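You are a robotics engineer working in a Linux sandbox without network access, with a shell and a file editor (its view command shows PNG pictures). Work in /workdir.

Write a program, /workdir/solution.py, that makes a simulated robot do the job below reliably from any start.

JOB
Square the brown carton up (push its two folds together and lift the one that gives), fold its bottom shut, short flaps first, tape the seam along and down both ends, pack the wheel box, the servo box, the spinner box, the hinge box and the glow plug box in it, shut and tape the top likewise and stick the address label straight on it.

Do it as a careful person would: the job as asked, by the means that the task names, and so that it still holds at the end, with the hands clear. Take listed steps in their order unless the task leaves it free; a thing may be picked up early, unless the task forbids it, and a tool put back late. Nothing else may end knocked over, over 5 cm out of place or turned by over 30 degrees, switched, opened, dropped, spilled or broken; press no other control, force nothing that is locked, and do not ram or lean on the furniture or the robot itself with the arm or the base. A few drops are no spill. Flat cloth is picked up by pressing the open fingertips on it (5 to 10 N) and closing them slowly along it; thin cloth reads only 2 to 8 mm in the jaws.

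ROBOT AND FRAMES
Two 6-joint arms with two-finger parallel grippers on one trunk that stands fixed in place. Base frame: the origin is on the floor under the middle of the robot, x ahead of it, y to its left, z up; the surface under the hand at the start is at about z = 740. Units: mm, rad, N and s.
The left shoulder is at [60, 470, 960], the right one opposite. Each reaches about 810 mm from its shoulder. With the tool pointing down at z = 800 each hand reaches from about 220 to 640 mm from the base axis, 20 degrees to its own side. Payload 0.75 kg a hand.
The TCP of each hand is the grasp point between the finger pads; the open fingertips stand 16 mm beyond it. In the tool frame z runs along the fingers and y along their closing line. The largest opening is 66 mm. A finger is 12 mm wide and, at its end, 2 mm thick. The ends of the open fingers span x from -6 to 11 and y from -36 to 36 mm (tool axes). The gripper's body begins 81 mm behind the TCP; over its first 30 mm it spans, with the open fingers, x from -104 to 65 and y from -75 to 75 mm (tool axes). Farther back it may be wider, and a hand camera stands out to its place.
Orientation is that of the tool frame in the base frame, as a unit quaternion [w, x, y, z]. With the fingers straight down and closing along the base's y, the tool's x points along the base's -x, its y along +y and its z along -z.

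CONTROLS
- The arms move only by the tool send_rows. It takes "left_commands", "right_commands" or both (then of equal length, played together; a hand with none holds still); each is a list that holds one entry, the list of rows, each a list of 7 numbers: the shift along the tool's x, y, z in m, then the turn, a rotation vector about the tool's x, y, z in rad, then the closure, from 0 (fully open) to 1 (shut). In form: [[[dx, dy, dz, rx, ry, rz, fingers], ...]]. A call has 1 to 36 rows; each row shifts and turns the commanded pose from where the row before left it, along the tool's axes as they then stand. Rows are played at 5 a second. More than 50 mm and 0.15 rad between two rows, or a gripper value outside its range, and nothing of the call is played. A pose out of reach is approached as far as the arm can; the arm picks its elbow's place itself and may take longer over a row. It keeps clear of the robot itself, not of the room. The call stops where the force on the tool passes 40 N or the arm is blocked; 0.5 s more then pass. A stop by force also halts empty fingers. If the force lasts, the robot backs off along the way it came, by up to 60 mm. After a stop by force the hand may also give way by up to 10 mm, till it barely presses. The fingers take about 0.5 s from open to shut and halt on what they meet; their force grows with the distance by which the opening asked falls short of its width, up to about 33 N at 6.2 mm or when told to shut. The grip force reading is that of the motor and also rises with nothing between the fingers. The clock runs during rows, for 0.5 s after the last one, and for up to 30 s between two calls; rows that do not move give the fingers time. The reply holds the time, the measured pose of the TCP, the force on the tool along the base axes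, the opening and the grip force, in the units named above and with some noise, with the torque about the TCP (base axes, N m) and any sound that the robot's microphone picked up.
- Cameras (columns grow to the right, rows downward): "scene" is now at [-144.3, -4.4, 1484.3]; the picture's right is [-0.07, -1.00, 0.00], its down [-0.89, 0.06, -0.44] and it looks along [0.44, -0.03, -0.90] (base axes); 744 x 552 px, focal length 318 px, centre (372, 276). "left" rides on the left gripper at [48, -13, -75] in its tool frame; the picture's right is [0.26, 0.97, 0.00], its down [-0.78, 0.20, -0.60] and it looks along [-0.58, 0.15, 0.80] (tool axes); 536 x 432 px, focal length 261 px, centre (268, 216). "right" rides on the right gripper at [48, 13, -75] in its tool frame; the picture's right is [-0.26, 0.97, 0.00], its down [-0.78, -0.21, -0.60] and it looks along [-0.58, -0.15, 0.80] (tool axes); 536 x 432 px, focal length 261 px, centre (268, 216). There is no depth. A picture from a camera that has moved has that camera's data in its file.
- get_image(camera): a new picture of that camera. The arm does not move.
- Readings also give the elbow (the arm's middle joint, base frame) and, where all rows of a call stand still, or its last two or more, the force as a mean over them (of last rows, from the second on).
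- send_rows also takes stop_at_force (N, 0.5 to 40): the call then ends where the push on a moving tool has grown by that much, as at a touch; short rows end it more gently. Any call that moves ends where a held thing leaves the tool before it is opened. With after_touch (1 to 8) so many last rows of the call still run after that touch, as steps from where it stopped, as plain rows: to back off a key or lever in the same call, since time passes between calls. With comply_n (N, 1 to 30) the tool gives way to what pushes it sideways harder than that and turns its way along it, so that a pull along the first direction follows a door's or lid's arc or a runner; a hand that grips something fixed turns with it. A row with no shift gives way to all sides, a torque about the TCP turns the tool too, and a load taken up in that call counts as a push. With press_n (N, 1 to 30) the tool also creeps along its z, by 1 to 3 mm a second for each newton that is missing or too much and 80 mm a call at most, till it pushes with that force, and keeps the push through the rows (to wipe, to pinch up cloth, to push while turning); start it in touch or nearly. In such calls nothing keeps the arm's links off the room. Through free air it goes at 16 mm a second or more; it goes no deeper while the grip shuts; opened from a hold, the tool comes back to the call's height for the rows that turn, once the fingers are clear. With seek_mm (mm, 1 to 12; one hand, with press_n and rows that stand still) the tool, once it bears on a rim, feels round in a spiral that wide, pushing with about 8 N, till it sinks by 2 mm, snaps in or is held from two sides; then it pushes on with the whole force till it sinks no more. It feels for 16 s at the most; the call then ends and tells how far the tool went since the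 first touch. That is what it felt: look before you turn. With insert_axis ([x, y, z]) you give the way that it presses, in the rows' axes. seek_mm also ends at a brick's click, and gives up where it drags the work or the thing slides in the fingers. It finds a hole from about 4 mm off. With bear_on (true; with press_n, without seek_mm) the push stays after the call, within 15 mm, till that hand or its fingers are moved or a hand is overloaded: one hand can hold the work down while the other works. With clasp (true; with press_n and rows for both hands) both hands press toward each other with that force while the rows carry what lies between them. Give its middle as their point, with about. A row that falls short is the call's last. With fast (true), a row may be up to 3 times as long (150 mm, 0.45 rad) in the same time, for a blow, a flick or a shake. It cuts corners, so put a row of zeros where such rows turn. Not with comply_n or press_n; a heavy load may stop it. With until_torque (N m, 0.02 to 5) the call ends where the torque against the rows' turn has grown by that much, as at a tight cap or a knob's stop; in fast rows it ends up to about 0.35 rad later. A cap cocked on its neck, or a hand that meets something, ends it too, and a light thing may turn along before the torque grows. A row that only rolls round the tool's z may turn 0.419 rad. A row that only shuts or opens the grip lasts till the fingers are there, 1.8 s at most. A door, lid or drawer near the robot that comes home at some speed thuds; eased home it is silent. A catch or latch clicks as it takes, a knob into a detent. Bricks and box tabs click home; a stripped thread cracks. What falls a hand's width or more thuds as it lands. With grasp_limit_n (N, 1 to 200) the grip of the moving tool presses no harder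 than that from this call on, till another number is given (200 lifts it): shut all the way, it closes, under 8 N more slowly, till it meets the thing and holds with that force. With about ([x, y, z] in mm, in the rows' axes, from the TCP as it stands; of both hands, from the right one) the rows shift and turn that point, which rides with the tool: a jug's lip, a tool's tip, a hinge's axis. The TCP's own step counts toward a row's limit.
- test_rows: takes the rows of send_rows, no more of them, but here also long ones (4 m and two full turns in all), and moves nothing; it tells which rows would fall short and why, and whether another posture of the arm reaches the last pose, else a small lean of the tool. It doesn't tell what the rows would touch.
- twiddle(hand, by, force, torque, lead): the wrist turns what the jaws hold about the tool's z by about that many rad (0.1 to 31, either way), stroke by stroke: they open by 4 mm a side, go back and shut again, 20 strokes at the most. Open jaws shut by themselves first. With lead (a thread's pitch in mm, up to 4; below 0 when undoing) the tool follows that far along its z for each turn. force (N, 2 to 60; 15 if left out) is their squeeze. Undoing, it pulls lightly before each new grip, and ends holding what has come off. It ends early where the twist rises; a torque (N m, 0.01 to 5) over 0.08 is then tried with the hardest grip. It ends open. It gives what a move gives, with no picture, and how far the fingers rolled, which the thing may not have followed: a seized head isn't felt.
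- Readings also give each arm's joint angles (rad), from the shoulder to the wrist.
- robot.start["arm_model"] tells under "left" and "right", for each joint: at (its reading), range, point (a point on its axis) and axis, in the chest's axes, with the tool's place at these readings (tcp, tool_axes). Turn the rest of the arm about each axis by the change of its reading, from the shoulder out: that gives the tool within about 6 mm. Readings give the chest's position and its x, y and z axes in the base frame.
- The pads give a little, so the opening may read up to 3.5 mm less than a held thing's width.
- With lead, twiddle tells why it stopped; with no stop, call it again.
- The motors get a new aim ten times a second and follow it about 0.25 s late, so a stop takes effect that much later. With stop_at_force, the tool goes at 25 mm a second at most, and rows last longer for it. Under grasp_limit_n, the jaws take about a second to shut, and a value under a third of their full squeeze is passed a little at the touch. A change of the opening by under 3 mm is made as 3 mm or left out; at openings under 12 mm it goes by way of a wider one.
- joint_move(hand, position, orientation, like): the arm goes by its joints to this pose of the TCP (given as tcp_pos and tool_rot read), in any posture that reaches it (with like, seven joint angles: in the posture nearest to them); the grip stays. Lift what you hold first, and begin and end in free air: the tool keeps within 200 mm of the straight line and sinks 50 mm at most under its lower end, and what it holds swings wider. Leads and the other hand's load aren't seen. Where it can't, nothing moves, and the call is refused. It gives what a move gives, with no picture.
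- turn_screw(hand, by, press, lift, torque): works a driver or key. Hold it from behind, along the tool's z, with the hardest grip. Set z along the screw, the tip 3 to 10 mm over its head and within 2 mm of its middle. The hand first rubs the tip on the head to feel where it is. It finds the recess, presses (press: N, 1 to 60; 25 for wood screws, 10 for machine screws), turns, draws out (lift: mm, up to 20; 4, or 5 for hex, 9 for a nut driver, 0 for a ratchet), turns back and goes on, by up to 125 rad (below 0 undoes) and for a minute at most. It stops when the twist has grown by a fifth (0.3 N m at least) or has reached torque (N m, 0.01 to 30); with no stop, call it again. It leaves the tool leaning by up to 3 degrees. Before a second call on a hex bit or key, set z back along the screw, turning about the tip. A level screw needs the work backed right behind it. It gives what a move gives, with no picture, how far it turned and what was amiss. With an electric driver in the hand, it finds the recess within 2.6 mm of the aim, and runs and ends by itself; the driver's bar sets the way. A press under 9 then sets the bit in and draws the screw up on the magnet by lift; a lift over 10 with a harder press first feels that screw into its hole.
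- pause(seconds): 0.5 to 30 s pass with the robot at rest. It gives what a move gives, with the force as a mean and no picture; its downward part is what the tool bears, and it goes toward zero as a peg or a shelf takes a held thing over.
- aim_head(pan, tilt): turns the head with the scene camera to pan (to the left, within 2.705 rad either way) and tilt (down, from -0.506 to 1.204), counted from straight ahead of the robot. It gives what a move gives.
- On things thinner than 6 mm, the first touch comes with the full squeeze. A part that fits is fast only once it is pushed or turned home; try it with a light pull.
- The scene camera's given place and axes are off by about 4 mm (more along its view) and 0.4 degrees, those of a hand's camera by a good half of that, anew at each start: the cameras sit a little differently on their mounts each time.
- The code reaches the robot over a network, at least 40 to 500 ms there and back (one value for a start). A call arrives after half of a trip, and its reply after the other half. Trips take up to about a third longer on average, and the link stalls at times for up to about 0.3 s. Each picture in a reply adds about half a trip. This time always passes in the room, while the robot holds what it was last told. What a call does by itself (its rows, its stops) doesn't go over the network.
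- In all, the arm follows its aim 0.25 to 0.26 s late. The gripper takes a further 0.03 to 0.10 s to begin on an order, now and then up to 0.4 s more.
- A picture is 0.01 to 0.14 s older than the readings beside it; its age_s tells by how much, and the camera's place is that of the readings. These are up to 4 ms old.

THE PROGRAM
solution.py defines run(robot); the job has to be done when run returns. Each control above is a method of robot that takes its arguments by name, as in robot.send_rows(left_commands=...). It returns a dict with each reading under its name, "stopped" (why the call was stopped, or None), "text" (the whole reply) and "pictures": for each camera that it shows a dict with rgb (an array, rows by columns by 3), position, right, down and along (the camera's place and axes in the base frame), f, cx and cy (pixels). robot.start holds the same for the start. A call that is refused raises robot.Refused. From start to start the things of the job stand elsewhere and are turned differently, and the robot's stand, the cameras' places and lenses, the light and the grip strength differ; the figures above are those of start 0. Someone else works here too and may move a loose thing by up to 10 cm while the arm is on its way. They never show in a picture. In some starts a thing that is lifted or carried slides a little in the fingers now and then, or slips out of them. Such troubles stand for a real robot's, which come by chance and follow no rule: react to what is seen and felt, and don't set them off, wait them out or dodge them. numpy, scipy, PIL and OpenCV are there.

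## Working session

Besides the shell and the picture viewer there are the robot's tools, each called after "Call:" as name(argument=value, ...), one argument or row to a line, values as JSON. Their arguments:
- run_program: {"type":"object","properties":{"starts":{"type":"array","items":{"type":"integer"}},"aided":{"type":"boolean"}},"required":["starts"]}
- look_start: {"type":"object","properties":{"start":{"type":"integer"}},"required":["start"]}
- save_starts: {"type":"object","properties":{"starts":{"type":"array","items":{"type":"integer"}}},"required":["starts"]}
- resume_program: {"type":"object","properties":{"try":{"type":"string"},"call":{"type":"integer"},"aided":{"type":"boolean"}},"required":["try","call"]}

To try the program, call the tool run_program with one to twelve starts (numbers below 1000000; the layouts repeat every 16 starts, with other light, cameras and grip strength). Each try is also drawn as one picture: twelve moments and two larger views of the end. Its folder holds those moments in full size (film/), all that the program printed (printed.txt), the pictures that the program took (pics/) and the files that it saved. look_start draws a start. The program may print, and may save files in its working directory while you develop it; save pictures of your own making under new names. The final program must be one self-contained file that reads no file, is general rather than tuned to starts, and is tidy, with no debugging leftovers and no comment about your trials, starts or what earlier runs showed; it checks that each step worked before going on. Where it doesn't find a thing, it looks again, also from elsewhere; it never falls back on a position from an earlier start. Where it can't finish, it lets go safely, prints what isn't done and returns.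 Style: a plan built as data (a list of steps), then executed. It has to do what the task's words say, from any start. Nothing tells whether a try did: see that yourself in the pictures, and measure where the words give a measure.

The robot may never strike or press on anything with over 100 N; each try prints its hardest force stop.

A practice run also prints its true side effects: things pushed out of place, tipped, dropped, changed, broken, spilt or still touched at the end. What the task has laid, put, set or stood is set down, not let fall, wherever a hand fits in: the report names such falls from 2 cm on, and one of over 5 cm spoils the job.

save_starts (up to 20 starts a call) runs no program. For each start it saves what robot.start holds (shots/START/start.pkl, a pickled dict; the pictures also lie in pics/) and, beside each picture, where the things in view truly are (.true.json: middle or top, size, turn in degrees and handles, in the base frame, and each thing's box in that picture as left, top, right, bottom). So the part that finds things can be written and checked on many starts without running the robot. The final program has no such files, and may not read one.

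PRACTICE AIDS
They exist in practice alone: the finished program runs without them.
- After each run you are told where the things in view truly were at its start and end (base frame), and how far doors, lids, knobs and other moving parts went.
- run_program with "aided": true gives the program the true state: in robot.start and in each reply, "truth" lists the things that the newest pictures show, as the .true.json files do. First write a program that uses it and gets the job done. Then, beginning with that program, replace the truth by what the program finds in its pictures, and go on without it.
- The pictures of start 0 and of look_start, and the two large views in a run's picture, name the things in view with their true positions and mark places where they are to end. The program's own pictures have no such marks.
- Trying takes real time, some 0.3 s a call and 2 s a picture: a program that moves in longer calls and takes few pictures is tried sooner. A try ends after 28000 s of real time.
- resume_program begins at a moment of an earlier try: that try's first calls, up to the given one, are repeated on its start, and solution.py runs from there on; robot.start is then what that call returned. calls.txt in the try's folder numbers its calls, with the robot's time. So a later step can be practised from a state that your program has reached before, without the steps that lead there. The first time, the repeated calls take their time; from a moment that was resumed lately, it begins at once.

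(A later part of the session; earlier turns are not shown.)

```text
truly, at the start (base frame, mm): brown carton middle [470.0, 40.0, 742.0], turned -90.0 degrees; wheel box middle [616.0, 362.0, 753.0], turned 79.0 degrees; brown carton inside top [425.0, 40.0, 818.0], turned -90.0 degrees; servo box middle [493.0, 215.0, 755.0], turned 139.0 degrees; spinner box middle [625.0, 265.0, 760.0], turned 112.0 degrees; hinge box middle [492.0, 381.0, 750.0], turned 158.0 degrees; glow plug box middle [406.0, 411.0, 751.0], turned 104.0 degrees; address label middle [605.0, -325.0, 815.0], turned -90.0 degrees; brown carton back bottom flap middle [381.0, -110.0, 751.0], turned to 0.0 degrees (shut 90.0, open 0.0); brown carton front bottom flap middle [381.0, 40.0, 742.0], turned to 0.0 degrees (shut 90.0, open 0.0); brown carton left bottom flap middle [385.0, 75.0, 748.0], turned to 0.0 degrees (shut 90.0, open 0.0); brown carton back wall middle [470.0, -110.0, 751.0], turned to 178.0 degrees (shut 90.0, open 0.0); brown carton left wall middle [470.0, 75.0, 748.0], turned to 2.0 degrees (shut 90.0, open 0.0); brown carton back top flap middle [559.0, -110.0, 751.0], turned to 0.0 degrees (shut 90.0, open 0.0); brown carton left top flap middle [555.0, 75.0, 748.0], turned to 0.0 degrees (shut 90.0, open 0.0); brown carton front top flap middle [559.0, 40.0, 742.0], turned to 0.0 degrees (shut 90.0, open 0.0)
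truly, at the end (base frame, mm): brown carton middle [428.0, -25.0, 792.0], turned -37.0 degrees; address label middle [362.0, -113.0, 845.0], turned 53.0 degrees; blue tape gun middle [510.0, -475.0, 769.0], turned 6.0 degrees; brown carton back top flap middle [363.0, -120.0, 843.0], turned to 90.2 degrees (shut 90.0, open 0.0); brown carton right top flap middle [442.0, -133.0, 838.0], turned to 91.6 degrees (shut 90.0, open 0.0); brown carton back wall middle [339.0, -150.0, 792.0], turned to 92.2 degrees (shut 90.0, open 0.0); brown carton right wall middle [473.0, -155.0, 792.0], turned to 87.8 degrees (shut 90.0, open 0.0); brown carton front top flap middle [405.0, -55.0, 843.0], turned to 90.3 degrees (shut 90.0, open 0.0); label feeder middle [631.0, -325.0, 777.0], turned -90.0 degrees; brown carton left top flap middle [326.0, -42.0, 839.0], turned to 90.5 degrees (shut 90.0, open 0.0)
truly, parts that move: brown carton back bottom flap turns from 90 (shut) to 0 (open) degrees: 0 at the start, -6.4 to 90.3 on the way, 90.1 at the end; brown carton front bottom flap turns from 90 (shut) to 0 (open) degrees: 0 at the start, -1.4 to 90.4 on the way, 90 at the end; brown carton left bottom flap turns from 90 (shut) to 0 (open) degrees: 0 at the start, 0 to 152.1 on the way, 89.9 at the end; brown carton back wall turns from 90 (shut) to 0 (open) degrees: 178 at the start, 48 to 178 on the way, 92.2 at the end; brown carton left wall turns from 90 (shut) to 0 (open) degrees: 2 at the start, 2 to 132 on the way, 87.8 at the end; brown carton back top flap turns from 90 (shut) to 0 (open) degrees: 0 at the start, -44.4 to 90.4 on the way, 90.2 at the end; brown carton left top flap turns from 90 (shut) to 0 (open) degrees: 0 at the start, -0.8 to 149 on the way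, 90.5 at the end; brown carton front top flap turns from 90 (shut) to 0 (open) degrees: 0 at the start, -41.8 to 90.3 on the way, 90.3 at the end

start 100: the program ran to its end; ended at 821 s after 377 calls; force stops 0; side effects: none; picture: runs/104_start100/film.png
truly, at the start (base frame, mm): brown carton middle [433.0, -78.0, 742.0], turned -78.0 degrees; wheel box middle [517.0, 237.0, 753.0], turned -26.0 degrees; brown carton inside top [389.0, -87.0, 818.0], turned -78.0 degrees; servo box middle [351.0, 334.0, 755.0], turned -36.0 degrees; spinner box middle [432.0, 138.0, 760.0], turned -70.0 degrees; hinge box middle [639.0, 247.0, 750.0], turned 92.0 degrees; glow plug box middle [549.0, 136.0, 751.0], turned 101.0 degrees; address label middle [528.0, -418.0, 815.0], turned -77.0 degrees; brown carton back bottom flap middle [376.0, -243.0, 751.0], turned to 0.0 degrees (shut 90.0, open 0.0); brown carton back wall middle [463.0, -225.0, 751.0], turned to 178.0 degrees (shut 90.0, open 0.0); brown carton front bottom flap middle [346.0, -96.0, 742.0], turned to 0.0 degrees (shut 90.0, open 0.0); brown carton left bottom flap middle [342.0, -61.0, 748.0], turned to 0.0 degrees (shut 90.0, open 0.0); brown carton left wall middle [426.0, -43.0, 748.0], turned to 2.0 degrees (shut 90.0, open 0.0); brown carton back top flap middle [550.0, -207.0, 751.0], turned to 0.0 degrees (shut 90.0, open 0.0); brown carton front top flap middle [520.0, -60.0, 742.0], turned to 0.0 degrees (shut 90.0, open 0.0); brown carton left top flap middle [509.0, -26.0, 748.0], turned to 0.0 degrees (shut 90.0, open 0.0)
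truly, at the end (base frame, mm): brown carton middle [426.0, -31.0, 792.0], turned -37.0 degrees; address label middle [362.0, -120.0, 845.0], turned 53.0 degrees; brown carton back top flap middle [358.0, -125.0, 843.0], turned to 90.3 degrees (shut 90.0, open 0.0); label feeder middle [553.0, -413.0, 777.0], turned -77.0 degrees; brown carton right top flap middle [439.0, -138.0, 836.0], turned to 94.6 degrees (shut 90.0, open 0.0); brown carton back wall middle [335.0, -155.0, 792.0], turned to 91.1 degrees (shut 90.0, open 0.0); brown carton right wall middle [470.0, -161.0, 792.0], turned to 88.9 degrees (shut 90.0, open 0.0); brown carton front top flap middle [403.0, -61.0, 843.0], turned to 90.4 degrees (shut 90.0, open 0.0); brown carton left top flap middle [323.0, -48.0, 838.0], turned to 91.1 degrees (shut 90.0, open 0.0); blue tape gun middle [563.0, -597.0, 769.0], turned 6.0 degrees
truly, parts that move: brown carton back bottom flap turns from 90 (shut) to 0 (open) degrees: 0 at the start, -5.3 to 90.5 on the way, 90.1 at the end; brown carton back wall turns from 90 (shut) to 0 (open) degrees: 178 at the start, 45.9 to 178 on the way, 91.1 at the end; brown carton front bottom flap turns from 90 (shut) to 0 (open) degrees: 0 at the start, 0 to 90.5 on the way, 90.1 at the end; brown carton left bottom flap turns from 90 (shut) to 0 (open) degrees: 0 at the start, 0 to 157.7 on the way, 90 at the end; brown carton left wall turns from 90 (shut) to 0 (open) degrees: 2 at the start, 2 to 134.1 on the way, 88.9 at the end; brown carton back top flap turns from 90 (shut) to 0 (open) degrees: 0 at the start, -44.3 to 90.6 on the way, 90.3 at the end; brown carton front top flap turns from 90 (shut) to 0 (open) degrees: 0 at the start, -43.2 to 90.5 on the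 way, 90.4 at the end; brown carton left top flap turns from 90 (shut) to 0 (open) degrees: 0 at the start, -0.4 to 144.3 on the way, 91.1 at the end

start 101: the program ran to its end; ended at 743 s after 346 calls; force stops 0; side effects: none; picture: runs/104_start101/film.png
truly, at the start (base frame, mm): brown carton middle [363.0, -101.0, 742.0], turned -84.0 degrees; wheel box middle [461.0, 102.0, 753.0], turned -90.0 degrees; brown carton inside top [318.0, -105.0, 818.0], turned -84.0 degrees; servo box middle [334.0, 187.0, 755.0], turned 63.0 degrees; spinner box middle [586.0, 213.0, 760.0], turned 110.0 degrees; hinge box middle [451.0, 233.0, 750.0], turned 142.0 degrees; glow plug box middle [338.0, 284.0, 751.0], turned 50.0 degrees; address label middle [497.0, -424.0, 815.0], turned -90.0 degrees; brown carton left wall middle [359.0, -66.0, 748.0], turned to 2.0 degrees (shut 90.0, open 0.0); brown carton left bottom flap middle [275.0, -75.0, 748.0], turned to 0.0 degrees (shut 90.0, open 0.0); brown carton left top flap middle [444.0, -57.0, 748.0], turned to 0.0 degrees (shut 90.0, open 0.0); brown carton front bottom flap middle [274.0, -110.0, 742.0], turned to 0.0 degrees (shut 90.0, open 0.0); brown carton front top flap middle [451.0, -91.0, 742.0], turned to 0.0 degrees (shut 90.0, open 0.0); brown carton back bottom flap middle [290.0, -259.0, 751.0], turned to 0.0 degrees (shut 90.0, open 0.0); brown carton back wall middle [378.0, -250.0, 751.0], turned to 178.0 degrees (shut 90.0, open 0.0); brown carton back top flap middle [467.0, -240.0, 751.0], turned to 0.0 degrees (shut 90.0, open 0.0)
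truly, at the end (base frame, mm): brown carton middle [425.0, -28.0, 792.0], turned -38.0 degrees; address label middle [362.0, -116.0, 845.0], turned 53.0 degrees; label feeder middle [522.0, -424.0, 777.0], turned -90.0 degrees; brown carton back top flap middle [359.0, -123.0, 843.0], turned to 90.2 degrees (shut 90.0, open 0.0); brown carton right top flap middle [438.0, -137.0, 838.0], turned to 91.2 degrees (shut 90.0, open 0.0); brown carton back wall middle [336.0, -154.0, 792.0], turned to 92.5 degrees (shut 90.0, open 0.0); blue tape gun middle [446.0, -613.0, 769.0], turned 6.0 degrees; brown carton right wall middle [469.0, -159.0, 792.0], turned to 87.5 degrees (shut 90.0, open 0.0); brown carton front top flap middle [402.0, -59.0, 843.0], turned to 90.3 degrees (shut 90.0, open 0.0); brown carton left top flap middle [323.0, -45.0, 839.0], turned to 90.5 degrees (shut 90.0, open 0.0)
truly, parts that move: brown carton left wall turns from 90 (shut) to 0 (open) degrees: 2 at the start, 2 to 135 on the way, 87.5 at the end; brown carton left bottom flap turns from 90 (shut) to 0 (open) degrees: 0 at the start, 0 to 152.9 on the way, 89.9 at the end; brown carton left top flap turns from 90 (shut) to 0 (open) degrees: 0 at the start, -1.1 to 149.2 on the way, 90.5 at the end; brown carton front bottom flap turns from 90 (shut) to 0 (open) degrees: 0 at the start, -1.4 to 90.4 on the way, 90 at the end; brown carton front top flap turns from 90 (shut) to 0 (open) degrees: 0 at the start, -40.3 to 90.3 on the way, 90.3 at the end; brown carton back bottom flap turns from 90 (shut) to 0 (open) degrees: 0 at the start, -2.4 to 90.4 on the way, 90 at the end; brown carton back wall turns from 90 (shut) to 0 (open) degrees: 178 at the start, 45 to 178 on the way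, 92.5 at the end; brown carton back top flap turns from 90 (shut) to 0 (open) degrees: 0 at the start, -44.3 to 90.4 on the way, 90.2 at the end

start 102: the program ran to its end; ended at 904 s after 401 calls; force stops 0; side effects: none; picture: runs/104_start102/film.png
truly, at the start (base frame, mm): brown carton middle [406.0, -128.0, 742.0], turned -71.0 degrees; wheel box middle [417.0, 308.0, 753.0], turned -128.0 degrees; brown carton inside top [364.0, -142.0, 818.0], turned -71.0 degrees; servo box middle [466.0, 155.0, 755.0], turned -146.0 degrees; spinner box middle [543.0, 48.0, 760.0], turned -139.0 degrees; hinge box middle [659.0, 113.0, 750.0], turned 92.0 degrees; glow plug box middle [432.0, 55.0, 751.0], turned 72.0 degrees; address label middle [646.0, -467.0, 815.0], turned -93.0 degrees; brown carton front bottom flap middle [322.0, -157.0, 742.0], turned to 0.0 degrees (shut 90.0, open 0.0); brown carton back bottom flap middle [372.0, -298.0, 751.0], turned to 0.0 degrees (shut 90.0, open 0.0); brown carton left bottom flap middle [314.0, -123.0, 748.0], turned to 0.0 degrees (shut 90.0, open 0.0); brown carton back wall middle [456.0, -269.0, 751.0], turned to 178.0 degrees (shut 90.0, open 0.0); brown carton left wall middle [394.0, -95.0, 748.0], turned to 2.0 degrees (shut 90.0, open 0.0); brown carton front top flap middle [490.0, -98.0, 742.0], turned to 0.0 degrees (shut 90.0, open 0.0); brown carton left top flap middle [475.0, -66.0, 748.0], turned to 0.0 degrees (shut 90.0, open 0.0); brown carton back top flap middle [539.0, -240.0, 751.0], turned to 0.0 degrees (shut 90.0, open 0.0)
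truly, at the end (base frame, mm): brown carton middle [424.0, -30.0, 792.0], turned -38.0 degrees; address label middle [356.0, -119.0, 845.0], turned 52.0 degrees; brown carton back top flap middle [356.0, -123.0, 843.0], turned to 90.3 degrees (shut 90.0, open 0.0); brown carton right top flap middle [436.0, -138.0, 836.0], turned to 94.2 degrees (shut 90.0, open 0.0); brown carton back wall middle [333.0, -153.0, 792.0], turned to 91.6 degrees (shut 90.0, open 0.0); brown carton right wall middle [467.0, -160.0, 792.0], turned to 88.4 degrees (shut 90.0, open 0.0); brown carton front top flap middle [401.0, -60.0, 843.0], turned to 90.3 degrees (shut 90.0, open 0.0); brown carton left top flap middle [321.0, -46.0, 839.0], turned to 90.2 degrees (shut 90.0, open 0.0)
truly, parts that move: brown carton front bottom flap turns from 90 (shut) to 0 (open) degrees: 0 at the start, 0 to 90.6 on the way, 90 at the end; brown carton back bottom flap turns from 90 (shut) to 0 (open) degrees: 0 at the start, -6.3 to 90.5 on the way, 90 at the end; brown carton left bottom flap turns from 90 (shut) to 0 (open) degrees: 0 at the start, 0 to 155.7 on the way, 90 at the end; brown carton back wall turns from 90 (shut) to 0 (open) degrees: 178 at the start, 45 to 178 on the way, 91.6 at the end; brown carton left wall turns from 90 (shut) to 0 (open) degrees: 2 at the start, 2 to 135 on the way, 88.4 at the end; brown carton front top flap turns from 90 (shut) to 0 (open) degrees: 0 at the start, -43.2 to 90.4 on the way, 90.3 at the end; brown carton left top flap turns from 90 (shut) to 0 (open) degrees: 0 at the start, -0.5 to 146.9 on the way, 90.2 at the end; brown carton back top flap turns from 90 (shut) to 0 (open) degrees: 0 at the start, -43.8 to 90.5 on the way, 90.3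 at the end

start 103: the program ran to its end; ended at 194 s after 72 calls; force stops 0; side effects: none; picture: runs/104_start103/film.png
truly, at the start (base frame, mm): brown carton middle [420.0, 40.0, 742.0], turned -90.0 degrees; wheel box middle [530.0, 240.0, 753.0], turned 9.0 degrees; brown carton inside top [375.0, 40.0, 818.0], turned -90.0 degrees; servo box middle [312.0, 287.0, 755.0], turned -175.0 degrees; spinner box middle [565.0, 348.0, 760.0], turned -172.0 degrees; hinge box middle [464.0, 398.0, 750.0], turned -10.0 degrees; glow plug box middle [349.0, 394.0, 751.0], turned -132.0 degrees; address label middle [555.0, -325.0, 815.0], turned -90.0 degrees; brown carton left bottom flap middle [335.0, 75.0, 748.0], turned to 0.0 degrees (shut 90.0, open 0.0); brown carton left wall middle [420.0, 75.0, 748.0], turned to 2.0 degrees (shut 90.0, open 0.0); brown carton back bottom flap middle [331.0, -110.0, 751.0], turned to 0.0 degrees (shut 90.0, open 0.0); brown carton front bottom flap middle [331.0, 40.0, 742.0], turned to 0.0 degrees (shut 90.0, open 0.0); brown carton back wall middle [420.0, -110.0, 751.0], turned to 178.0 degrees (shut 90.0, open 0.0); brown carton left top flap middle [505.0, 75.0, 748.0], turned to 0.0 degrees (shut 90.0, open 0.0); brown carton front top flap middle [509.0, 40.0, 742.0], turned to 0.0 degrees (shut 90.0, open 0.0); brown carton back top flap middle [509.0, -110.0, 751.0], turned to 0.0 degrees (shut 90.0, open 0.0)
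truly, at the end (base frame, mm): brown carton middle [419.0, -93.0, 742.0], turned -91.0 degrees; wheel box middle [530.0, 240.0, 753.0], turned 9.0 degrees; servo box middle [312.0, 287.0, 755.0], turned -175.0 degrees; spinner box middle [565.0, 348.0, 760.0], turned -172.0 degrees; hinge box middle [464.0, 398.0, 750.0], turned -10.0 degrees; glow plug box middle [349.0, 394.0, 751.0], turned -132.0 degrees; address label middle [555.0, -325.0, 815.0], turned -90.0 degrees; brown carton right bottom flap middle [332.0, -225.0, 815.0], turned to -0.0 degrees (shut 90.0, open 0.0); brown carton right wall middle [417.0, -226.0, 815.0], turned to 73.2 degrees (shut 90.0, open 0.0); brown carton back bottom flap middle [329.0, -135.0, 889.0], turned to 0.0 degrees (shut 90.0, open 0.0); blue tape gun middle [454.0, -468.0, 769.0], turned 5.0 degrees; brown carton back wall middle [418.0, -136.0, 889.0], turned to 106.8 degrees (shut 90.0, open 0.0); brown carton right top flap middle [502.0, -228.0, 815.0], turned to 0.1 degrees (shut 90.0, open 0.0); brown carton back top flap middle [507.0, -138.0, 889.0], turned to 0.0 degrees (shut 90.0, open 0.0); label feeder middle [581.0, -325.0, 777.0], turned -90.0 degrees
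truly, parts that move: brown carton left bottom flap turns from 90 (shut) to 0 (open) degrees: 0 at the start, 0 to 0 on the way, 0 at the end; brown carton left wall turns from 90 (shut) to 0 (open) degrees: 2 at the start, 2 to 131.5 on the way, 73.2 at the end; brown carton back bottom flap turns from 90 (shut) to 0 (open) degrees: 0 at the start, 0 to 0 on the way, 0 at the end; brown carton front bottom flap turns from 90 (shut) to 0 (open) degrees: 0 at the start, 0 to 0 on the way, 0 at the end; brown carton back wall turns from 90 (shut) to 0 (open) degrees: 178 at the start, 48.5 to 178 on the way, 106.8 at the end; brown carton left top flap turns from 90 (shut) to 0 (open) degrees: 0 at the start, 0 to 0 on the way, 0 at the end; brown carton front top flap turns from 90 (shut) to 0 (open) degrees: 0 at the start, 0 to 0.2 on the way, 0.2 at the end; brown carton back top flap turns from 90 (shut) to 0 (open) degrees: 0 at the start, 0 to 0 on the way, 0 at the end

start 104: the program ran to its end; ended at 807 s after 350 calls; force stops 0; side effects: none; picture: runs/104_start104/film.png
truly, at the start (base frame, mm): brown carton middle [355.0, 26.0, 742.0], turned -74.0 degrees; wheel box middle [488.0, 238.0, 753.0], turned -33.0 degrees; brown carton inside top [312.0, 13.0, 818.0], turned -74.0 degrees; servo box middle [343.0, 236.0, 755.0], turned 139.0 degrees; spinner box middle [595.0, 265.0, 760.0], turned 92.0 degrees; hinge box middle [504.0, 377.0, 750.0], turned 44.0 degrees; glow plug box middle [312.0, 368.0, 751.0], turned 53.0 degrees; address label middle [477.0, -310.0, 815.0], turned -92.0 degrees; brown carton back wall middle [397.0, -118.0, 751.0], turned to 178.0 degrees (shut 90.0, open 0.0); brown carton back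 bottom flap middle [311.0, -143.0, 751.0], turned to 0.0 degrees (shut 90.0, open 0.0); brown carton front bottom flap middle [269.0, 1.0, 742.0], turned to 0.0 degrees (shut 90.0, open 0.0); brown carton back top flap middle [482.0, -93.0, 751.0], turned to 0.0 degrees (shut 90.0, open 0.0); brown carton left bottom flap middle [263.0, 36.0, 748.0], turned to 0.0 degrees (shut 90.0, open 0.0); brown carton left wall middle [345.0, 59.0, 748.0], turned to 2.0 degrees (shut 90.0, open 0.0); brown carton front top flap middle [440.0, 51.0, 742.0], turned to 0.0 degrees (shut 90.0, open 0.0); brown carton left top flap middle [426.0, 83.0, 748.0], turned to 0.0 degrees (shut 90.0, open 0.0)
truly, at the end (base frame, mm): brown carton middle [434.0, -40.0, 792.0], turned -40.0 degrees; address label middle [366.0, -126.0, 845.0], turned 50.0 degrees; label feeder middle [502.0, -310.0, 777.0], turned -92.0 degrees; brown carton back top flap middle [363.0, -131.0, 843.0], turned to 90.2 degrees (shut 90.0, open 0.0); brown carton right top flap middle [442.0, -148.0, 837.0], turned to 93.3 degrees (shut 90.0, open 0.0); blue tape gun middle [514.0, -505.0, 769.0], turned 7.0 degrees; brown carton back wall middle [339.0, -160.0, 792.0], turned to 91.8 degrees (shut 90.0, open 0.0); brown carton right wall middle [472.0, -172.0, 792.0], turned to 88.2 degrees (shut 90.0, open 0.0); brown carton front top flap middle [410.0, -69.0, 843.0], turned to 90.3 degrees (shut 90.0, open 0.0); brown carton left top flap middle [331.0, -51.0, 839.0], turned to 90.5 degrees (shut 90.0, open 0.0)
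truly, parts that move: brown carton back wall turns from 90 (shut) to 0 (open) degrees: 178 at the start, 45 to 178 on the way, 91.8 at the end; brown carton back bottom flap turns from 90 (shut) to 0 (open) degrees: 0 at the start, -6.8 to 90.4 on the way, 90.1 at the end; brown carton front bottom flap turns from 90 (shut) to 0 (open) degrees: 0 at the start, 0 to 90.4 on the way, 90.1 at the end; brown carton back top flap turns from 90 (shut) to 0 (open) degrees: 0 at the start, -44.9 to 90.5 on the way, 90.2 at the end; brown carton left bottom flap turns from 90 (shut) to 0 (open) degrees: 0 at the start, 0 to 154.4 on the way, 89.9 at the end; brown carton left wall turns from 90 (shut) to 0 (open) degrees: 2 at the start, 2 to 135 on the way, 88.2 at the end; brown carton front top flap turns from 90 (shut) to 0 (open) degrees: 0 at the start, -42.7 to 90.4 on the way, 90.3 at the end; brown carton left top flap turns from 90 (shut) to 0 (open) degrees: 0 at the start, -0.6 to 149.1 on the way, 90.5 at the end

start 106: the program ran to its end; ended at 919 s after 393 calls; force stops 0; side effects: none; picture: runs/104_start106/film.png
truly, at the start (base frame, mm): wheel box middle [396.0, 140.0, 753.0], turned 118.0 degrees; brown carton inside top [472.0, -41.0, 818.0], turned -87.0 degrees; servo box middle [444.0, 253.0, 755.0], turned -134.0 degrees; spinner box middle [536.0, 239.0, 760.0], turned 52.0 degrees; hinge box middle [637.0, 283.0, 750.0], turned 144.0 degrees; glow plug box middle [529.0, 126.0, 751.0], turned 36.0 degrees; address label middle [607.0, -408.0, 815.0], turned -101.0 degrees; brown carton back bottom flap middle [436.0, -193.0, 751.0], turned to 0.0 degrees (shut 90.0, open 0.0); brown carton front bottom flap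 middle [427.0, -44.0, 742.0], turned to 0.0 degrees (shut 90.0, open 0.0); brown carton left bottom flap middle [429.0, -8.0, 748.0], turned to 0.0 degrees (shut 90.0, open 0.0); brown carton back wall middle [525.0, -188.0, 751.0], turned to 178.0 degrees (shut 90.0, open 0.0); brown carton left wall middle [514.0, -3.0, 748.0], turned to 2.0 degrees (shut 90.0, open 0.0); brown carton back top flap middle [614.0, -183.0, 751.0], turned to 0.0 degrees (shut 90.0, open 0.0); brown carton front top flap middle [605.0, -33.0, 742.0], turned to 0.0 degrees (shut 90.0, open 0.0); brown carton left top flap middle [599.0, 2.0, 748.0], turned to 0.0 degrees (shut 90.0, open 0.0); carton leaflet middle [727.0, -115.0, 885.0], turned -90.0 degrees
truly, at the end (base frame, mm): brown carton middle [480.0, -21.0, 792.0], turned -38.0 degrees; address label middle [413.0, -108.0, 845.0], turned 53.0 degrees; brown carton back top flap middle [413.0, -116.0, 843.0], turned to 90.2 degrees (shut 90.0, open 0.0); brown carton back wall middle [390.0, -146.0, 792.0], turned to 92.0 degrees (shut 90.0, open 0.0); label feeder middle [633.0, -413.0, 777.0], turned -101.0 degrees; blue tape gun middle [565.0, -568.0, 769.0], turned -1.0 degrees
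truly, parts that move: brown carton back bottom flap turns from 90 (shut) to 0 (open) degrees: 0 at the start, -8.1 to 90.4 on the way, 90.1 at the end; brown carton front bottom flap turns from 90 (shut) to 0 (open) degrees: 0 at the start, 0 to 90.5 on the way, 90 at the end; brown carton left bottom flap turns from 90 (shut) to 0 (open) degrees: 0 at the start, 0 to 157.6 on the way, 89.9 at the end; brown carton back wall turns from 90 (shut) to 0 (open) degrees: 178 at the start, 45 to 178 on the way, 92 at the end; brown carton left wall turns from 90 (shut) to 0 (open) degrees: 2 at the start, 2 to 135 on the way, 88 at the end; brown carton back top flap turns from 90 (shut) to 0 (open) degrees: 0 at the start, -44.7 to 90.4 on the way, 90.2 at the end; brown carton front top flap turns from 90 (shut) to 0 (open) degrees: 0 at the start, -44.2 to 90.4 on the way, 90.3 at the end; brown carton left top flap turns from 90 (shut) to 0 (open) degrees: 0 at the start, -7.6 to 149.2 on the way, 90.6 at the end

start 108: the program ran to its end; ended at 822 s after 376 calls; force stops 0; side effects: none; picture: runs/104_start108/film.png
truly, at the start (base frame, mm): brown carton middle [473.0, 3.0, 742.0], turned -93.0 degrees; wheel box middle [507.0, 196.0, 753.0], turned -72.0 degrees; brown carton inside top [428.0, 6.0, 818.0], turned -93.0 degrees; servo box middle [511.0, 380.0, 755.0], turned 103.0 degrees; spinner box middle [401.0, 241.0, 760.0], turned -102.0 degrees; hinge box middle [705.0, 275.0, 750.0], turned -126.0 degrees; glow plug box middle [503.0, 286.0, 751.0], turned -10.0 degrees; address label middle [671.0, -351.0, 815.0], turned -91.0 degrees; brown carton back bottom flap middle [375.0, -141.0, 751.0], turned to 0.0 degrees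 (shut 90.0, open 0.0); brown carton front bottom flap middle [384.0, 8.0, 742.0], turned to 0.0 degrees (shut 90.0, open 0.0); brown carton back wall middle [463.0, -147.0, 751.0], turned to 178.0 degrees (shut 90.0, open 0.0); brown carton left bottom flap middle [390.0, 43.0, 748.0], turned to 0.0 degrees (shut 90.0, open 0.0); brown carton left wall middle [475.0, 38.0, 748.0], turned to 2.0 degrees (shut 90.0, open 0.0); brown carton back top flap middle [552.0, -152.0, 751.0], turned to 0.0 degrees (shut 90.0, open 0.0); brown carton front top flap middle [561.0, -2.0, 742.0], turned to 0.0 degrees (shut 90.0, open 0.0); brown carton left top flap middle [559.0, 33.0, 748.0], turned to 0.0 degrees (shut 90.0, open 0.0)
truly, at the end (base frame, mm): brown carton middle [475.0, -31.0, 792.0], turned -37.0 degrees; address label middle [410.0, -121.0, 845.0], turned 55.0 degrees; brown carton back top flap middle [411.0, -128.0, 843.0], turned to 90.2 degrees (shut 90.0, open 0.0); brown carton back wall middle [388.0, -159.0, 792.0], turned to 92.5 degrees (shut 90.0, open 0.0); blue tape gun middle [563.0, -512.0, 769.0], turned 0.0 degrees; brown carton left top flap middle [373.0, -50.0, 839.0], turned to 90.0 degrees (shut 90.0, open 0.0); brown carton front top flap middle [452.0, -62.0, 843.0], turned to 90.3 degrees (shut 90.0, open 0.0)
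truly, parts that move: brown carton back bottom flap turns from 90 (shut) to 0 (open) degrees: 0 at the start, -5.9 to 90.4 on the way, 90 at the end; brown carton front bottom flap turns from 90 (shut) to 0 (open) degrees: 0 at the start, 0 to 90.4 on the way, 90 at the end; brown carton back wall turns from 90 (shut) to 0 (open) degrees: 178 at the start, 48.5 to 178 on the way, 92.5 at the end; brown carton left bottom flap turns from 90 (shut) to 0 (open) degrees: 0 at the start, 0 to 155.9 on the way, 89.9 at the end; brown carton left wall turns from 90 (shut) to 0 (open) degrees: 2 at the start, 2 to 131.5 on the way, 87.5 at the end; brown carton back top flap turns from 90 (shut) to 0 (open) degrees: 0 at the start, -43.3 to 90.4 on the way, 90.2 at the end; brown carton front top flap turns from 90 (shut) to 0 (open) degrees: 0 at the start, -36.4 to 90.3 on the way, 90.3 at the end; brown carton left top flap turns from 90 (shut) to 0 (open) degrees: 0 at the start, -5.3 to 147.1 on the way, 90 at the end

start 110: the program ran to its end; ended at 499 s after 201 calls; force stops 0; side effects: none; picture: runs/104_start110/film.png
truly, at the start (base frame, mm): brown carton middle [450.0, 114.0, 742.0], turned -76.0 degrees; wheel box middle [656.0, 260.0, 753.0], turned -4.0 degrees; brown carton inside top [406.0, 103.0, 818.0], turned -76.0 degrees; servo box middle [417.0, 490.0, 755.0], turned -84.0 degrees; spinner box middle [635.0, 359.0, 760.0], turned -164.0 degrees; hinge box middle [527.0, 392.0, 750.0], turned 118.0 degrees; glow plug box middle [485.0, 292.0, 751.0], turned -8.0 degrees; address label middle [654.0, -303.0, 815.0], turned -93.0 degrees; brown carton back bottom flap middle [400.0, -54.0, 751.0], turned to 0.0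 degrees (shut 90.0, open 0.0); brown carton front bottom flap middle [363.0, 92.0, 742.0], turned to 0.0 degrees (shut 90.0, open 0.0); brown carton left bottom flap middle [359.0, 127.0, 748.0], turned to 0.0 degrees (shut 90.0, open 0.0); brown carton back wall middle [486.0, -32.0, 751.0], turned to 178.0 degrees (shut 90.0, open 0.0); brown carton left wall middle [441.0, 148.0, 748.0], turned to 2.0 degrees (shut 90.0, open 0.0); brown carton left top flap middle [523.0, 168.0, 748.0], turned to 0.0 degrees (shut 90.0, open 0.0); brown carton front top flap middle [536.0, 135.0, 742.0], turned to 0.0 degrees (shut 90.0, open 0.0); brown carton back top flap middle [572.0, -10.0, 751.0], turned to 0.0 degrees (shut 90.0, open 0.0)
truly, at the end (base frame, mm): brown carton middle [504.0, 47.0, 792.0], turned -114.0 degrees; wheel box middle [738.0, 231.0, 755.0], turned -17.0 degrees; brown carton inside top [434.0, 79.0, 748.0], turned -114.0 degrees; servo box middle [417.0, 490.0, 755.0], turned -84.0 degrees; spinner box middle [636.0, 356.0, 760.0], turned -168.0 degrees; hinge box middle [527.0, 392.0, 750.0], turned 118.0 degrees; glow plug box middle [485.0, 292.0, 751.0], turned -8.0 degrees; address label middle [654.0, -303.0, 815.0], turned -93.0 degrees; brown carton left top flap middle [479.0, 178.0, 877.0], turned to 0.0 degrees (shut 90.0, open 0.0); brown carton back top flap middle [338.0, 116.0, 871.0], turned to -44.0 degrees (shut 90.0, open 0.0); blue tape gun middle [564.0, -477.0, 769.0], turned 3.0 degrees; brown carton left wall middle [479.0, 178.0, 792.0], turned to 87.7 degrees (shut 90.0, open 0.0); brown carton back wall middle [362.0, 105.0, 792.0], turned to 92.3 degrees (shut 90.0, open 0.0); brown carton right top flap middle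 [387.0, -26.0, 877.0], turned to -0.0 degrees (shut 90.0, open 0.0)
truly, parts that move: brown carton back bottom flap turns from 90 (shut) to 0 (open) degrees: 0 at the start, -6.1 to 90.4 on the way, 90.3 at the end; brown carton front bottom flap turns from 90 (shut) to 0 (open) degrees: 0 at the start, -1.4 to 90.4 on the way, 90.3 at the end; brown carton left bottom flap turns from 90 (shut) to 0 (open) degrees: 0 at the start, 0 to 155.2 on the way, 90 at the end; brown carton back wall turns from 90 (shut) to 0 (open) degrees: 178 at the start, 45.4 to 178 on the way, 92.3 at the end; brown carton left wall turns from 90 (shut) to 0 (open) degrees: 2 at the start, 2 to 134.6 on the way, 87.7 at the end; brown carton left top flap turns from 90 (shut) to 0 (open) degrees: 0 at the start, 0 to 0 on the way, 0 at the end; brown carton front top flap turns from 90 (shut) to 0 (open) degrees: 0 at the start, -43.5 to 2 on the way, -43.5 at the end; brown carton back top flap turns from 90 (shut) to 0 (open) degrees: 0 at the start, -44 to 1.8 on the way, -44 at the end
```

```bash
cd /workdir && W=150 V='   tape\|   held' tools/over 104
```

```text
## 104_start100
 [7 take the tape] gun (([-1.9, 2.2, 4.2]), ([ 0. , -3.7, -0. ]))
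 [8 tape the bottom] tape [ 0 0 221 218 215 212 210 208 210 219 216 209 208 206 206]
 [9 put the tape] gun (([-0.9, -0.2, 3.4]), ([-0., -1., -0.]))
 [10 make sure of] tape [156 157 156 159]
 [15 pack the spinner] TROUBLE the fingers have missed the spinner box
 [15 pack the spinner] CHECK FAILED pack the spinner box
 [21 take the tape] gun (([-0.8, 1.3, 8.4]), ([-0. , -3.4, -0. ]))
 [22 tape the top] tape [216 217 216 218 213 218 211 215 211 217 217 214 210 205 207]
 [23 put the tape] gun (([ 0.2, -0.9, -0.6]), ([-0. , 0.6, -0. ]))
 [24 make sure of] tape [169 170 173 180]
 [25 take the label] held 4.600955197959324 -1.8676788945665679 0.555630510693368 1.0
 [26 stick it on] on -2.201193053335963 34.537631881797765 -0.40349972222872266 1.0
 [27 take the hands]END 371 806s
## 104_start101
 [7 take the tape] gun (([-0.5, 2.6, -3.6]), ([ 0. , -0.6, 0. ]))
 [8 tape the bottom] tape [ 0 0 0 213 215 215 213 215 214 215 216 202 202 196 195]
 [9 put the tape] gun (([ 1. , -2.5, 0.5]), ([ 0. , 0.4, -0. ]))
 [10 make sure of] tape [138 152 151 161]
 [21 take the tape] gun (([-0.7, 2.9, -4.2]), ([-0. , -0.2, 0. ]))
 [22 tape the top] tape [217 215 216 215 214 215 215 216 214 215 214 194 199 197 195]
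 [23 put the tape] gun (([ 0.8, -2.6, -7.4]), ([ 0., 3., -0.]))
 [24 make sure of] tape [143 145 140 154]
 [25 take the label] held -1.4129927880486486 1.6211003110282933 -0.135037749199978 1.0
 [26 stick it on] on -0.15828194710922672 33.331803808781984 -0.30081260903825296 1.0
 [27 take the hands]END 340 728s
## 104_start102
 [7 take the tape] TROUBLE a move was cut short: stopped in row 10 (right hand): the held thing left the tool; the commanded pose is now the measured 
 [7 take the tape] CHECK FAILED take the tape gun for the bottom
 [7 take the tape] gun (([-2.2, 3. , 8.9]), ([ 0. , -3.9, -0. ]))
 [8 tape the bottom] tape [218 215 212 211 212 212 212 211 212 213 213 207 207 207 206]
 [9 put the tape] gun (([ 0.9, -3.4, 1.8]), ([-0., 0., -0.]))
 [10 make sure of] tape [135 140 133 138]
 [21 take the tape] gun (([-1.7, 1.7, 4.7]), ([-0. , -4.2, -0. ]))
 [22 tape the top] tape [216 215 214 213 214 212 214 214 211 214 211 206 203 201 205]
 [23 put the tape] gun (([-0.3, -0.8, -1.5]), ([-0. , 0.9, 0. ]))
 [24 make sure of] tape [159 161 171 179]
 [25 take the label] held -0.2657113021357121 4.338052270180728 0.745527009030476 1.0
 [26 stick it on] on -0.39415859168392764 36.06975813054924 -0.24675081215550454 1.0
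 [27 take the hands]END 395 888s
## 104_start103
 [3 square the carton] CHECK FAILED square the carton up
 [3 square the carton] CHECK FAILED square the carton up
 [3 square the carton] CHECK FAILED square the carton up
 [3 square the carton]GAVE UP square the carton up it has not worked
## 104_start104
 [2 make room for] TROUBLE the fingers have missed the wheel box
 [2 make room for] CHECK FAILED make room for the carton
 [7 take the tape] gun (([-1.5, 3.1, -3.9]), ([-0. , -1.4, -0. ]))
 [8 tape the bottom] tape [213 0 0 0 216 218 209 211 216 216 213 205 199 197 196]
 [9 put the tape] gun (([ 2.2, -3.8, 1.4]), ([-0. , 0.1, 0. ]))
 [10 make sure of] tape [142 140 137 142]
 [21 take the tape] gun (([ 1.3, -2.1, -12.5]), ([-0. , 1.6, 0. ]))
 [22 tape the top] tape [220 219 219 215 219 216 218 218 219 217 217 200 198 192 194]
 [23 put the tape] gun (([ 0.9, -2. , -2.3]), ([0., 1., 0.]))
 [24 make sure of] tape [143 144 143 152]
 [25 take the label] held -3.2364030188496007 3.157700934039218 0.4813799340500389 1.0
 [26 stick it on] on 0.2704150978317781 34.41688026152919 0.013158453671629173 1.0
 [27 take the hands]END 344 793s
## 104_start106
 [4 stand it bottom] CHECK FAILED stand it bottom up
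 [5 fold the short] CHECK FAILED fold the short bottom flaps
 [7 take the tape] gun (([-1.4, 0.2, 0.4]), ([-0. , -3.3, 0. ]))
 [8 tape the bottom] tape [ 0 216 219 218 216 214 217 216 215 217 219 220 213 210 209]
 [9 put the tape] gun (([-0.3, -0.9, 3. ]), ([-0. , -0.6, -0. ]))
 [10 make sure of] tape [137 133 131 131]
 [21 take the tape] gun (([-0.6, 1.7, -3.6]), ([-0., -1., -0.]))
 [22 tape the top] tape [218 219 221 215 217 216 217 217 218 217 218 211 208 207 209]
 [23 put the tape] gun (([ 0.4, -1.3, -2. ]), ([0., 1., 0.]))
 [24 make sure of] tape [143 149 162 170]
 [25 take the label] held 3.5987712486653582 -0.4627734196799695 -0.7906869574338804 1.0
 [26 stick it on] on -0.9593075785616714 33.755180127989334 -0.19962915590989505 1.0
 [27 take the hands]END 387 902s
## 104_start108
 [7 take the tape] gun (([-1.2, 1.9, 3.1]), ([-0. , -4.3, -0. ]))
 [8 tape the bottom] tape [ 0 218 216 218 219 215 220 214 211 219 222 214 202 199 205]
 [9 put the tape] gun (([ 0.2, -1. , 2.3]), ([-0. , -0.5, -0. ]))
 [10 make sure of] tape [147 142 141 149]
 [15 pack the spinner] TROUBLE the fingers have missed the spinner box
 [15 pack the spinner] CHECK FAILED pack the spinner box
 [21 take the tape] gun (([-0.3, 0.5, 6.5]), ([-0. , -4.8, 0. ]))
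 [22 tape the top] tape [223 220 216 215 215 216 219 221 217 216 219 204 208 212 210]
 [23 put the tape] gun (([ 0.2, -1.5, 1.6]), ([-0. , -0.2, 0. ]))
 [24 make sure of] tape [152 167 165 174]
 [25 take the label] held 6.1035839054343 -1.6039879598993008 0.5287978019862802 1.0
 [26 stick it on] on -2.46051895688485 34.59511672765434 1.383405542287689 1.0
 [27 take the hands]END 370 807s
## 104_start110
 [7 take the tape] gun (([-2. , 1.5, 7.7]), ([-0. , -4.3, 0. ]))
 [8 tape the bottom] tape [ 0 0 0 216 216 218 217 216 218 218 223 212 211 212 210]
 [9 put the tape] gun (([-0.8, -0.3, 3.3]), ([ 0. , -0.8, -0. ]))
 [10 make sure of] tape [134 143 145 150]
 [13 pack the wheel] TROUBLE the fingers have missed the wheel box
 [13 pack the wheel] CHECK FAILED pack the wheel box
 [13 pack the wheel] TROUBLE something lies where the wheel box was to go
 [13 pack the wheel] CHECK FAILED pack the wheel box
 [13 pack the wheel] TROUBLE a move was cut short: left hand out of reach, approached as far as the arm can
 [13 pack the wheel] CHECK FAILED pack the wheel box
 [13 pack the wheel]GAVE UP pack the wheel box a move was cut short: left hand out of reach, approached as far as the arm can
## 104_start96
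 [2 make room for] TROUBLE the fingers have missed the servo box
 [2 make room for] CHECK FAILED make room for the carton
 [7 take the tape] gun (([-0.7, 1.8, -4.8]), ([0. , 0.5, 0. ]))
 [8 tape the bottom] tape [222 212 214 220 217 216 214 212 212 223 206 187 180 174 176]
 [9 put the tape] gun (([ 0.5, -2.5, -0. ]), ([0. , 0.8, 0. ]))
 [10 make sure of] tape [141 136 132 136]
 [14 pack the servo] TROUBLE the fingers have missed the servo box
 [14 pack the servo] CHECK FAILED pack the servo box
 [21 take the tape] gun (([-1.9, 3.8, -3.4]), ([-0. , -1.6, -0. ]))
 [22 tape the top] tape [216 215 218 214 221 217 215 213 206 207 211 177 172 170 172]
 [23 put the tape] gun (([ -0.1, -1.2, -15.1]), ([-0. , 5.6, 0. ]))
 [24 make sure of] tape [135 136 139 151]
 [25 take the label] held -1.5697307454160079 -0.5005163825306487 1.3578599950155557 1.0
 [26 stick it on] on -3.0413555861868637 34.78421856520839 -0.6666114312217624 1.0
 [27 take the hands]END 377 956s
 [27 take the hands] TROUBLE a move was cut short: stopped in row 12 (left hand): the arm was blocked (arm near the robot's body); the commanded pose 
## 104_start97
 [7 take the tape] gun (([-1.6, 2.4, 6.4]), ([ 0. , -2.6, 0. ]))
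 [8 tape the bottom] tape [ 0 0 215 216 211 220 214 208 215 219 224 204 197 197 201]
 [9 put the tape] gun (([-0.1, -1.7, 4.3]), ([-0. , -0.8, 0. ]))
 [10 make sure of] tape [144 144 152 157]
 [17 pack the glow] TROUBLE the fingers have missed the glow plug box
 [17 pack the glow] CHECK FAILED pack the glow plug box
 [21 take the tape] gun (([-1.5, 3.6, 0.8]), ([ 0. , -1.9, 0. ]))
 [22 tape the top] tape [225 214 221 211 215 218 221 215 218 216 218 197 195 191 195]
 [23 put the tape] gun (([ 0.1, -1.1, 2.5]), ([ 0. , -0.2, 0. ]))
 [24 make sure of] tape [156 148 149 153]
 [25 take the label] held -0.6930591324554902 2.214064919518511 0.6726264722926224 1.0
 [26 stick it on] on -1.0362230559435108 34.09125391694352 0.01880010863536496 1.0
 [27 take the hands]END 338 760s
## 104_start98
 [7 take the tape] gun (([-1.1, 3.4, -2. ]), ([-0. , -0.9, -0. ]))
 [8 tape the bottom] tape [ 0 0 0 0 215 216 217 216 217 216 218 204 200 197 197]
 [9 put the tape] gun (([ 0.1, -1.6, 0.5]), ([0. , 0.1, 0. ]))
 [10 make sure of] tape [133 139 151 161]
 [21 take the tape] gun (([-0.6, 2.5, 1.2]), ([-0. , -1.8, 0. ]))
 [22 tape the top] tape [217 217 216 219 219 221 219 217 220 217 217 193 197 192 190]
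 [23 put the tape] gun (([ 0.2, -0.5, -0.8]), ([ 0. , 0.6, -0. ]))
 [24 make sure of] tape [149 140 142 149]
 [25 take the label] held 2.3671359093174673 2.2986986113819285 0.31728554988806784 1.0
 [26 stick it on] on 1.2797666125573812 36.13043810606666 -0.027616314788006645 1.0
 [27 take the hands]END 337 758s
## 104_start99
 [7 take the tape] gun (([-0.2, 0.5, -1.5]), ([-0. , -2.5, -0. ]))
 [8 tape the bottom] tape [216 213 210 214 214 207 215 210 211 212 209 208 204 206 195]
 [9 put the tape] gun (([ 0.4, -1.8, 2.2]), ([ 0. , -0.6, -0. ]))
 [10 make sure of] tape [147 138 143 142]
 [21 take the tape] gun (([-0.1, 1.5, 1.5]), ([ 0. , -2.4, 0. ]))
 [22 tape the top] tape [211 216 215 217 208 210 211 215 212 220 217 193 194 201 202]
 [23 put the tape] gun (([ 0.4, -1.8, -1.7]), ([-0. , 0.7, -0. ]))
 [24 make sure of] tape [158 161 172 182]
 [25 take the label] held -0.15061814643091054 1.6051018037680438 0.9254154341012313 1.0
 [26 stick it on] on 0.815249334648164 34.316752026022655 -0.05423130559837993 1.0
 [27 take the hands]END 324 706s
```

```bash
cd /workdir && cat tools/brief; M=1 L=1 W=200 tools/brief 104 103 3 4
```

```text
#!/bin/bash
# brief RUN START [from-step [to-step]] : log without moves (M=1 keeps them, L=1 keeps looks)
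f=/workdir/runs/$(printf %03d $((10#$1)))_start$2/out.txt; a=${3:-0}; b=${4:-99}
awk -v a=$a -v b=$b -v M=$M -v L=$L 'BEGIN{s=a} /^== /{s=$2} s>=a&&s<=b{ if(/^    m /&&M=="")next; if(/^    look/&&L=="")next; if(/^   way/&&M=="")next; print}' $f | sed 's/  */ /g; s/\[ /[/g; s/ \]/]/g; s/'"'"'//g; s/\. / /g; s/\.\]/]/g' | cut -c1-${W:-210}
== 3 square the carton up (call 35, 45s, cpu 14)
 way push_on_the_folds l {facing: 1, skew: 0, offset: -18} cost 5.4 slack 0.46 q5 0.54 q3 1.58 {}
 way push_on_the_folds r {facing: 1, skew: 0, offset: -18} cost 4.1 slack 0.62 q5 0.69 q3 2.00 {}
 m 36 61s l[581 292 1012] e[0.5 -0.4 -1] 0.3 F[1 0 2] w0.0 g22
 m 38 67s r[561 -391 984] e[0.5 -2.1 1] 0.4 F[0 0 1] w0.0 g23
 m 40 70s l[399 166 816] e[0.2 0.8 -0.4] 0.2 F[0 1 2] w0.0 g23 r[397 -245 814] e[-0.2 -0.2 -0.8] 0.2 F[-2 0 2] w0.0 g23
 look v023s 41 bbf=0 bw=178 lbf=0 ltf=0 lw=2 rbf=0 rtf=0 rw=2 ton[420.0, 40.0, 742.0] -90.0 0 ide[375.0, 40.0, 818.0] -90.0 None
 m 42 74s l[399 166 748] e[1.5 -1.4 5.5] 0.4 F[-12 10 14] w0.0 g23 r[397 -245 748] e[3.2 2 4] 1.1 F[-8 -6 14] w0.0 g23
 touch -2.5089946952244873
 touch -1.9518265497640641
 m 43 76s l[399 166 760] e[0.7 -1.7 -2.5] 0.3 F[0 1 2] w0.0 g23 r[397 -245 768] e[1.2 2.6 0.6] 0.5 F[-4 -2 3] w0.0 g23
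 m 44 78s l[399 150 754] e[2.5 6.3 -0.6] 0.4 F[-6 12 7] w0.0 g23 r[397 -229 760] e[5.2 -6.1 -1.2] 0.8 F[-6 -10 7] w0.0 g23
 m 45 79s l[399 145 754] e[4.4 11 -0.5] 0.7 F[-8 18 8] w0.0 g23 r[397 -224 761] e[7.4 -10.9 -2.1] 1.2 F[-5 -16 6] w0.0 g22
 m 46 80s l[399 142 754] e[6.2 12.9 -0.7] 1.0 F[-10 22 10] w0.0 g23 r[397 -221 762] e[8.2 -13.5 -3.5] 1.7 F[-1 -16 -2] w0.0 g23
 m 47 81s l[399 141 754] e[6.4 13.9 -0.7] 1.0 F[-12 24 13] w0.0 g23 r[397 -220 763] e[8.2 -14.6 -5.2] 1.8 F[3 -16 -3] w0.0 g23
 m 48 85s l[399 151 762] e[0.8 5.7 -6.1] 0.7 F[6 0 -7] w0.0 g23 r[397 -186 863] e[2 -3.8 -0.5] 0.8 F[0 -5 -4] w0.0 g23
 excess 10.767240692918108
 m 49 91s l[398 -15 921] e[-0.3 1.8 -4.4] 0.4 F[0 3 -3] w0.0 g23 r[397 -199 905] e[0.7 -1 -1] 0.3 F[-1 0 2] w0.0 g22
 m 51 112s l[399 99 812] e[-0.9 1 -0.6] 0.4 F[6 -4 -5] w0.0 g23 r[397 -249 933] e[-1.6 -1 -3] 0.8 F[0 1 -5] w0.0 g22
 look v024s 52 bw=105 fbf=0 lbf=0 ltf=0 lw=74 rbf=0 rtf=0 rw=74 ton[417.0, -43.0, 742.0] -91.0 0 ide[372.0, -43.0, 818.0] -91.0 None
 carton lying [415 -67] az -1 corner 76 [0 1 0 0] sup 0.91
 CHECK FAILED square the carton up
 way push_on_the_folds l {facing: 1, skew: 0, offset: 0} cost 2.3 slack 0.42 q5 0.58 q3 1.47 {}
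 way push_on_the_folds r {facing: 1, skew: 0, offset: 0} cost 1.3 slack 0.68 q5 0.89 q3 1.89 {}
 way push_on_the_folds l {facing: 1, skew: 0, offset: 0} cost 2.3 slack 0.42 q5 0.58 q3 1.47 {}
 way push_on_the_folds r {facing: 1, skew: 0, offset: 0} cost 1.3 slack 0.68 q5 0.89 q3 1.89 {}
 m 53 115s l[415 80 816] e[-0.5 1.6 1.3] 0.4 F[-6 5 2] w0.0 g23 r[411 -218 960] e[0.4 -1.4 -2] 0.4 F[0 0 -4] w0.0 g22
 look v025s 54 bbf=0 bw=105 fbf=0 lbf=0 ltf=0 lw=74 rbf=0 rw=74 ton[417.0, -43.0, 742.0] -91.0 0 ide[372.0, -43.0, 818.0] -91.0 None
 m 55 118s l[415 80 763] e[-1.4 -1.5 -2.1] 0.2 F[-4 3 3] w0.0 g22 r[411 -218 907] e[-2.1 -1.2 -1.6] 0.6 F[-1 0 1] w0.0 g23
 m 56 124s l[413 -27 926] e[-2.2 2 -5.8] 0.4 F[-2 3 -3] w0.0 g23 r[411 -210 905] e[-0.2 -0.4 -0.9] 0.4 F[-1 0 2] w0.0 g23
 m 58 145s l[415 87 817] e[0.1 1.1 -2.2] 0.4 F[5 -5 -4] w0.0 g23 r[410 -260 932] e[-0.4 0.2 -2.2] 0.6 F[0 1 -4] w0.0 g23
 look v026s 59 bbf=0 bw=107 lbf=0 ltf=0 lw=72 rbf=0 rtf=0 rw=72 ton[418.0, -83.0, 742.0] -91.0 0 ide[374.0, -83.0, 818.0] -91.0 None
 carton lying [416 -110] az -1 corner 74 [0 0 0 0] sup 0.90
 CHECK FAILED square the carton up
 way push_on_the_folds l {facing: 1, skew: 0, offset: 0} cost 2.4 slack 0.41 q5 0.59 q3 1.46 {}
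 way push_on_the_folds r {facing: 1, skew: 0, offset: 0} cost 1.2 slack 0.69 q5 0.95 q3 1.94 {}
 way push_on_the_folds l {facing: 1, skew: 0, offset: 0} cost 2.4 slack 0.41 q5 0.59 q3 1.46 {}
 way push_on_the_folds r {facing: 1, skew: 0, offset: 0} cost 1.2 slack 0.69 q5 0.95 q3 1.94 {}
 m 60 148s l[416 40 816] e[-1.4 2 0.1] 0.5 F[-7 6 1] w0.0 g23 r[412 -262 958] e[1 -2.4 1.2] 0.5 F[1 1 -4] w0.0 g23
 look v027s 61 bw=107 fbf=0 ftf=0 lbf=0 ltf=0 lw=72 rbf=0 rw=72 ton[418.0, -83.0, 742.0] -91.0 0 ide[374.0, -83.0, 818.0] -91.0 None
 m 62 151s l[416 40 763] e[-1.6 -0.8 -1.5] 0.4 F[-5 6 4] w0.0 g23 r[412 -262 905] e[1.1 -0.8 1.1] 0.5 F[0 0 3] w0.0 g23
 m 63 157s l[415 -27 926] e[-1.4 0 -4.8] 0.6 F[-2 3 -3] w0.0 g22 r[412 -210 905] e[-0.1 -0.9 -0.6] 0.5 F[-1 0 3] w0.0 g23
 m 65 178s l[417 87 817] e[0.4 0.4 -2.1] 0.3 F[6 -4 -5] w0.0 g23 r[412 -260 932] e[0.6 -1.4 0] 0.5 F[0 0 -4] w0.0 g23
 look v028s 66 bbf=0 bw=106 lbf=0 ltf=0 lw=73 rbf=0 rtf=0 rw=73 ton[419.0, -93.0, 742.0] -91.0 0 ide[374.0, -92.0, 818.0] -91.0 None
 carton lying [417 -119] az -1 corner 74 [0 0 0 0] sup 0.88
 CHECK FAILED square the carton up
GAVE UP square the carton up it has not worked
 m 67 181s l[553 152 927] e[-3 0.1 -3] 0.5 F[6 -4 -4] w0.0 g23
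 m 69 186s l[330 420 1080] e[-1.2 -0 3.9] 0.6 F[6 -2 3] w0.0 g23
 m 70 189s r[576 -362 1038] e[1.9 1.8 -1.3] 0.2 F[4 0 -2] w0.0 g23
 m 72 194s r[330 -420 1080] e[0.2 -1.9 1.8] 0.6 F[0 1 -4] w0.0 g22
```

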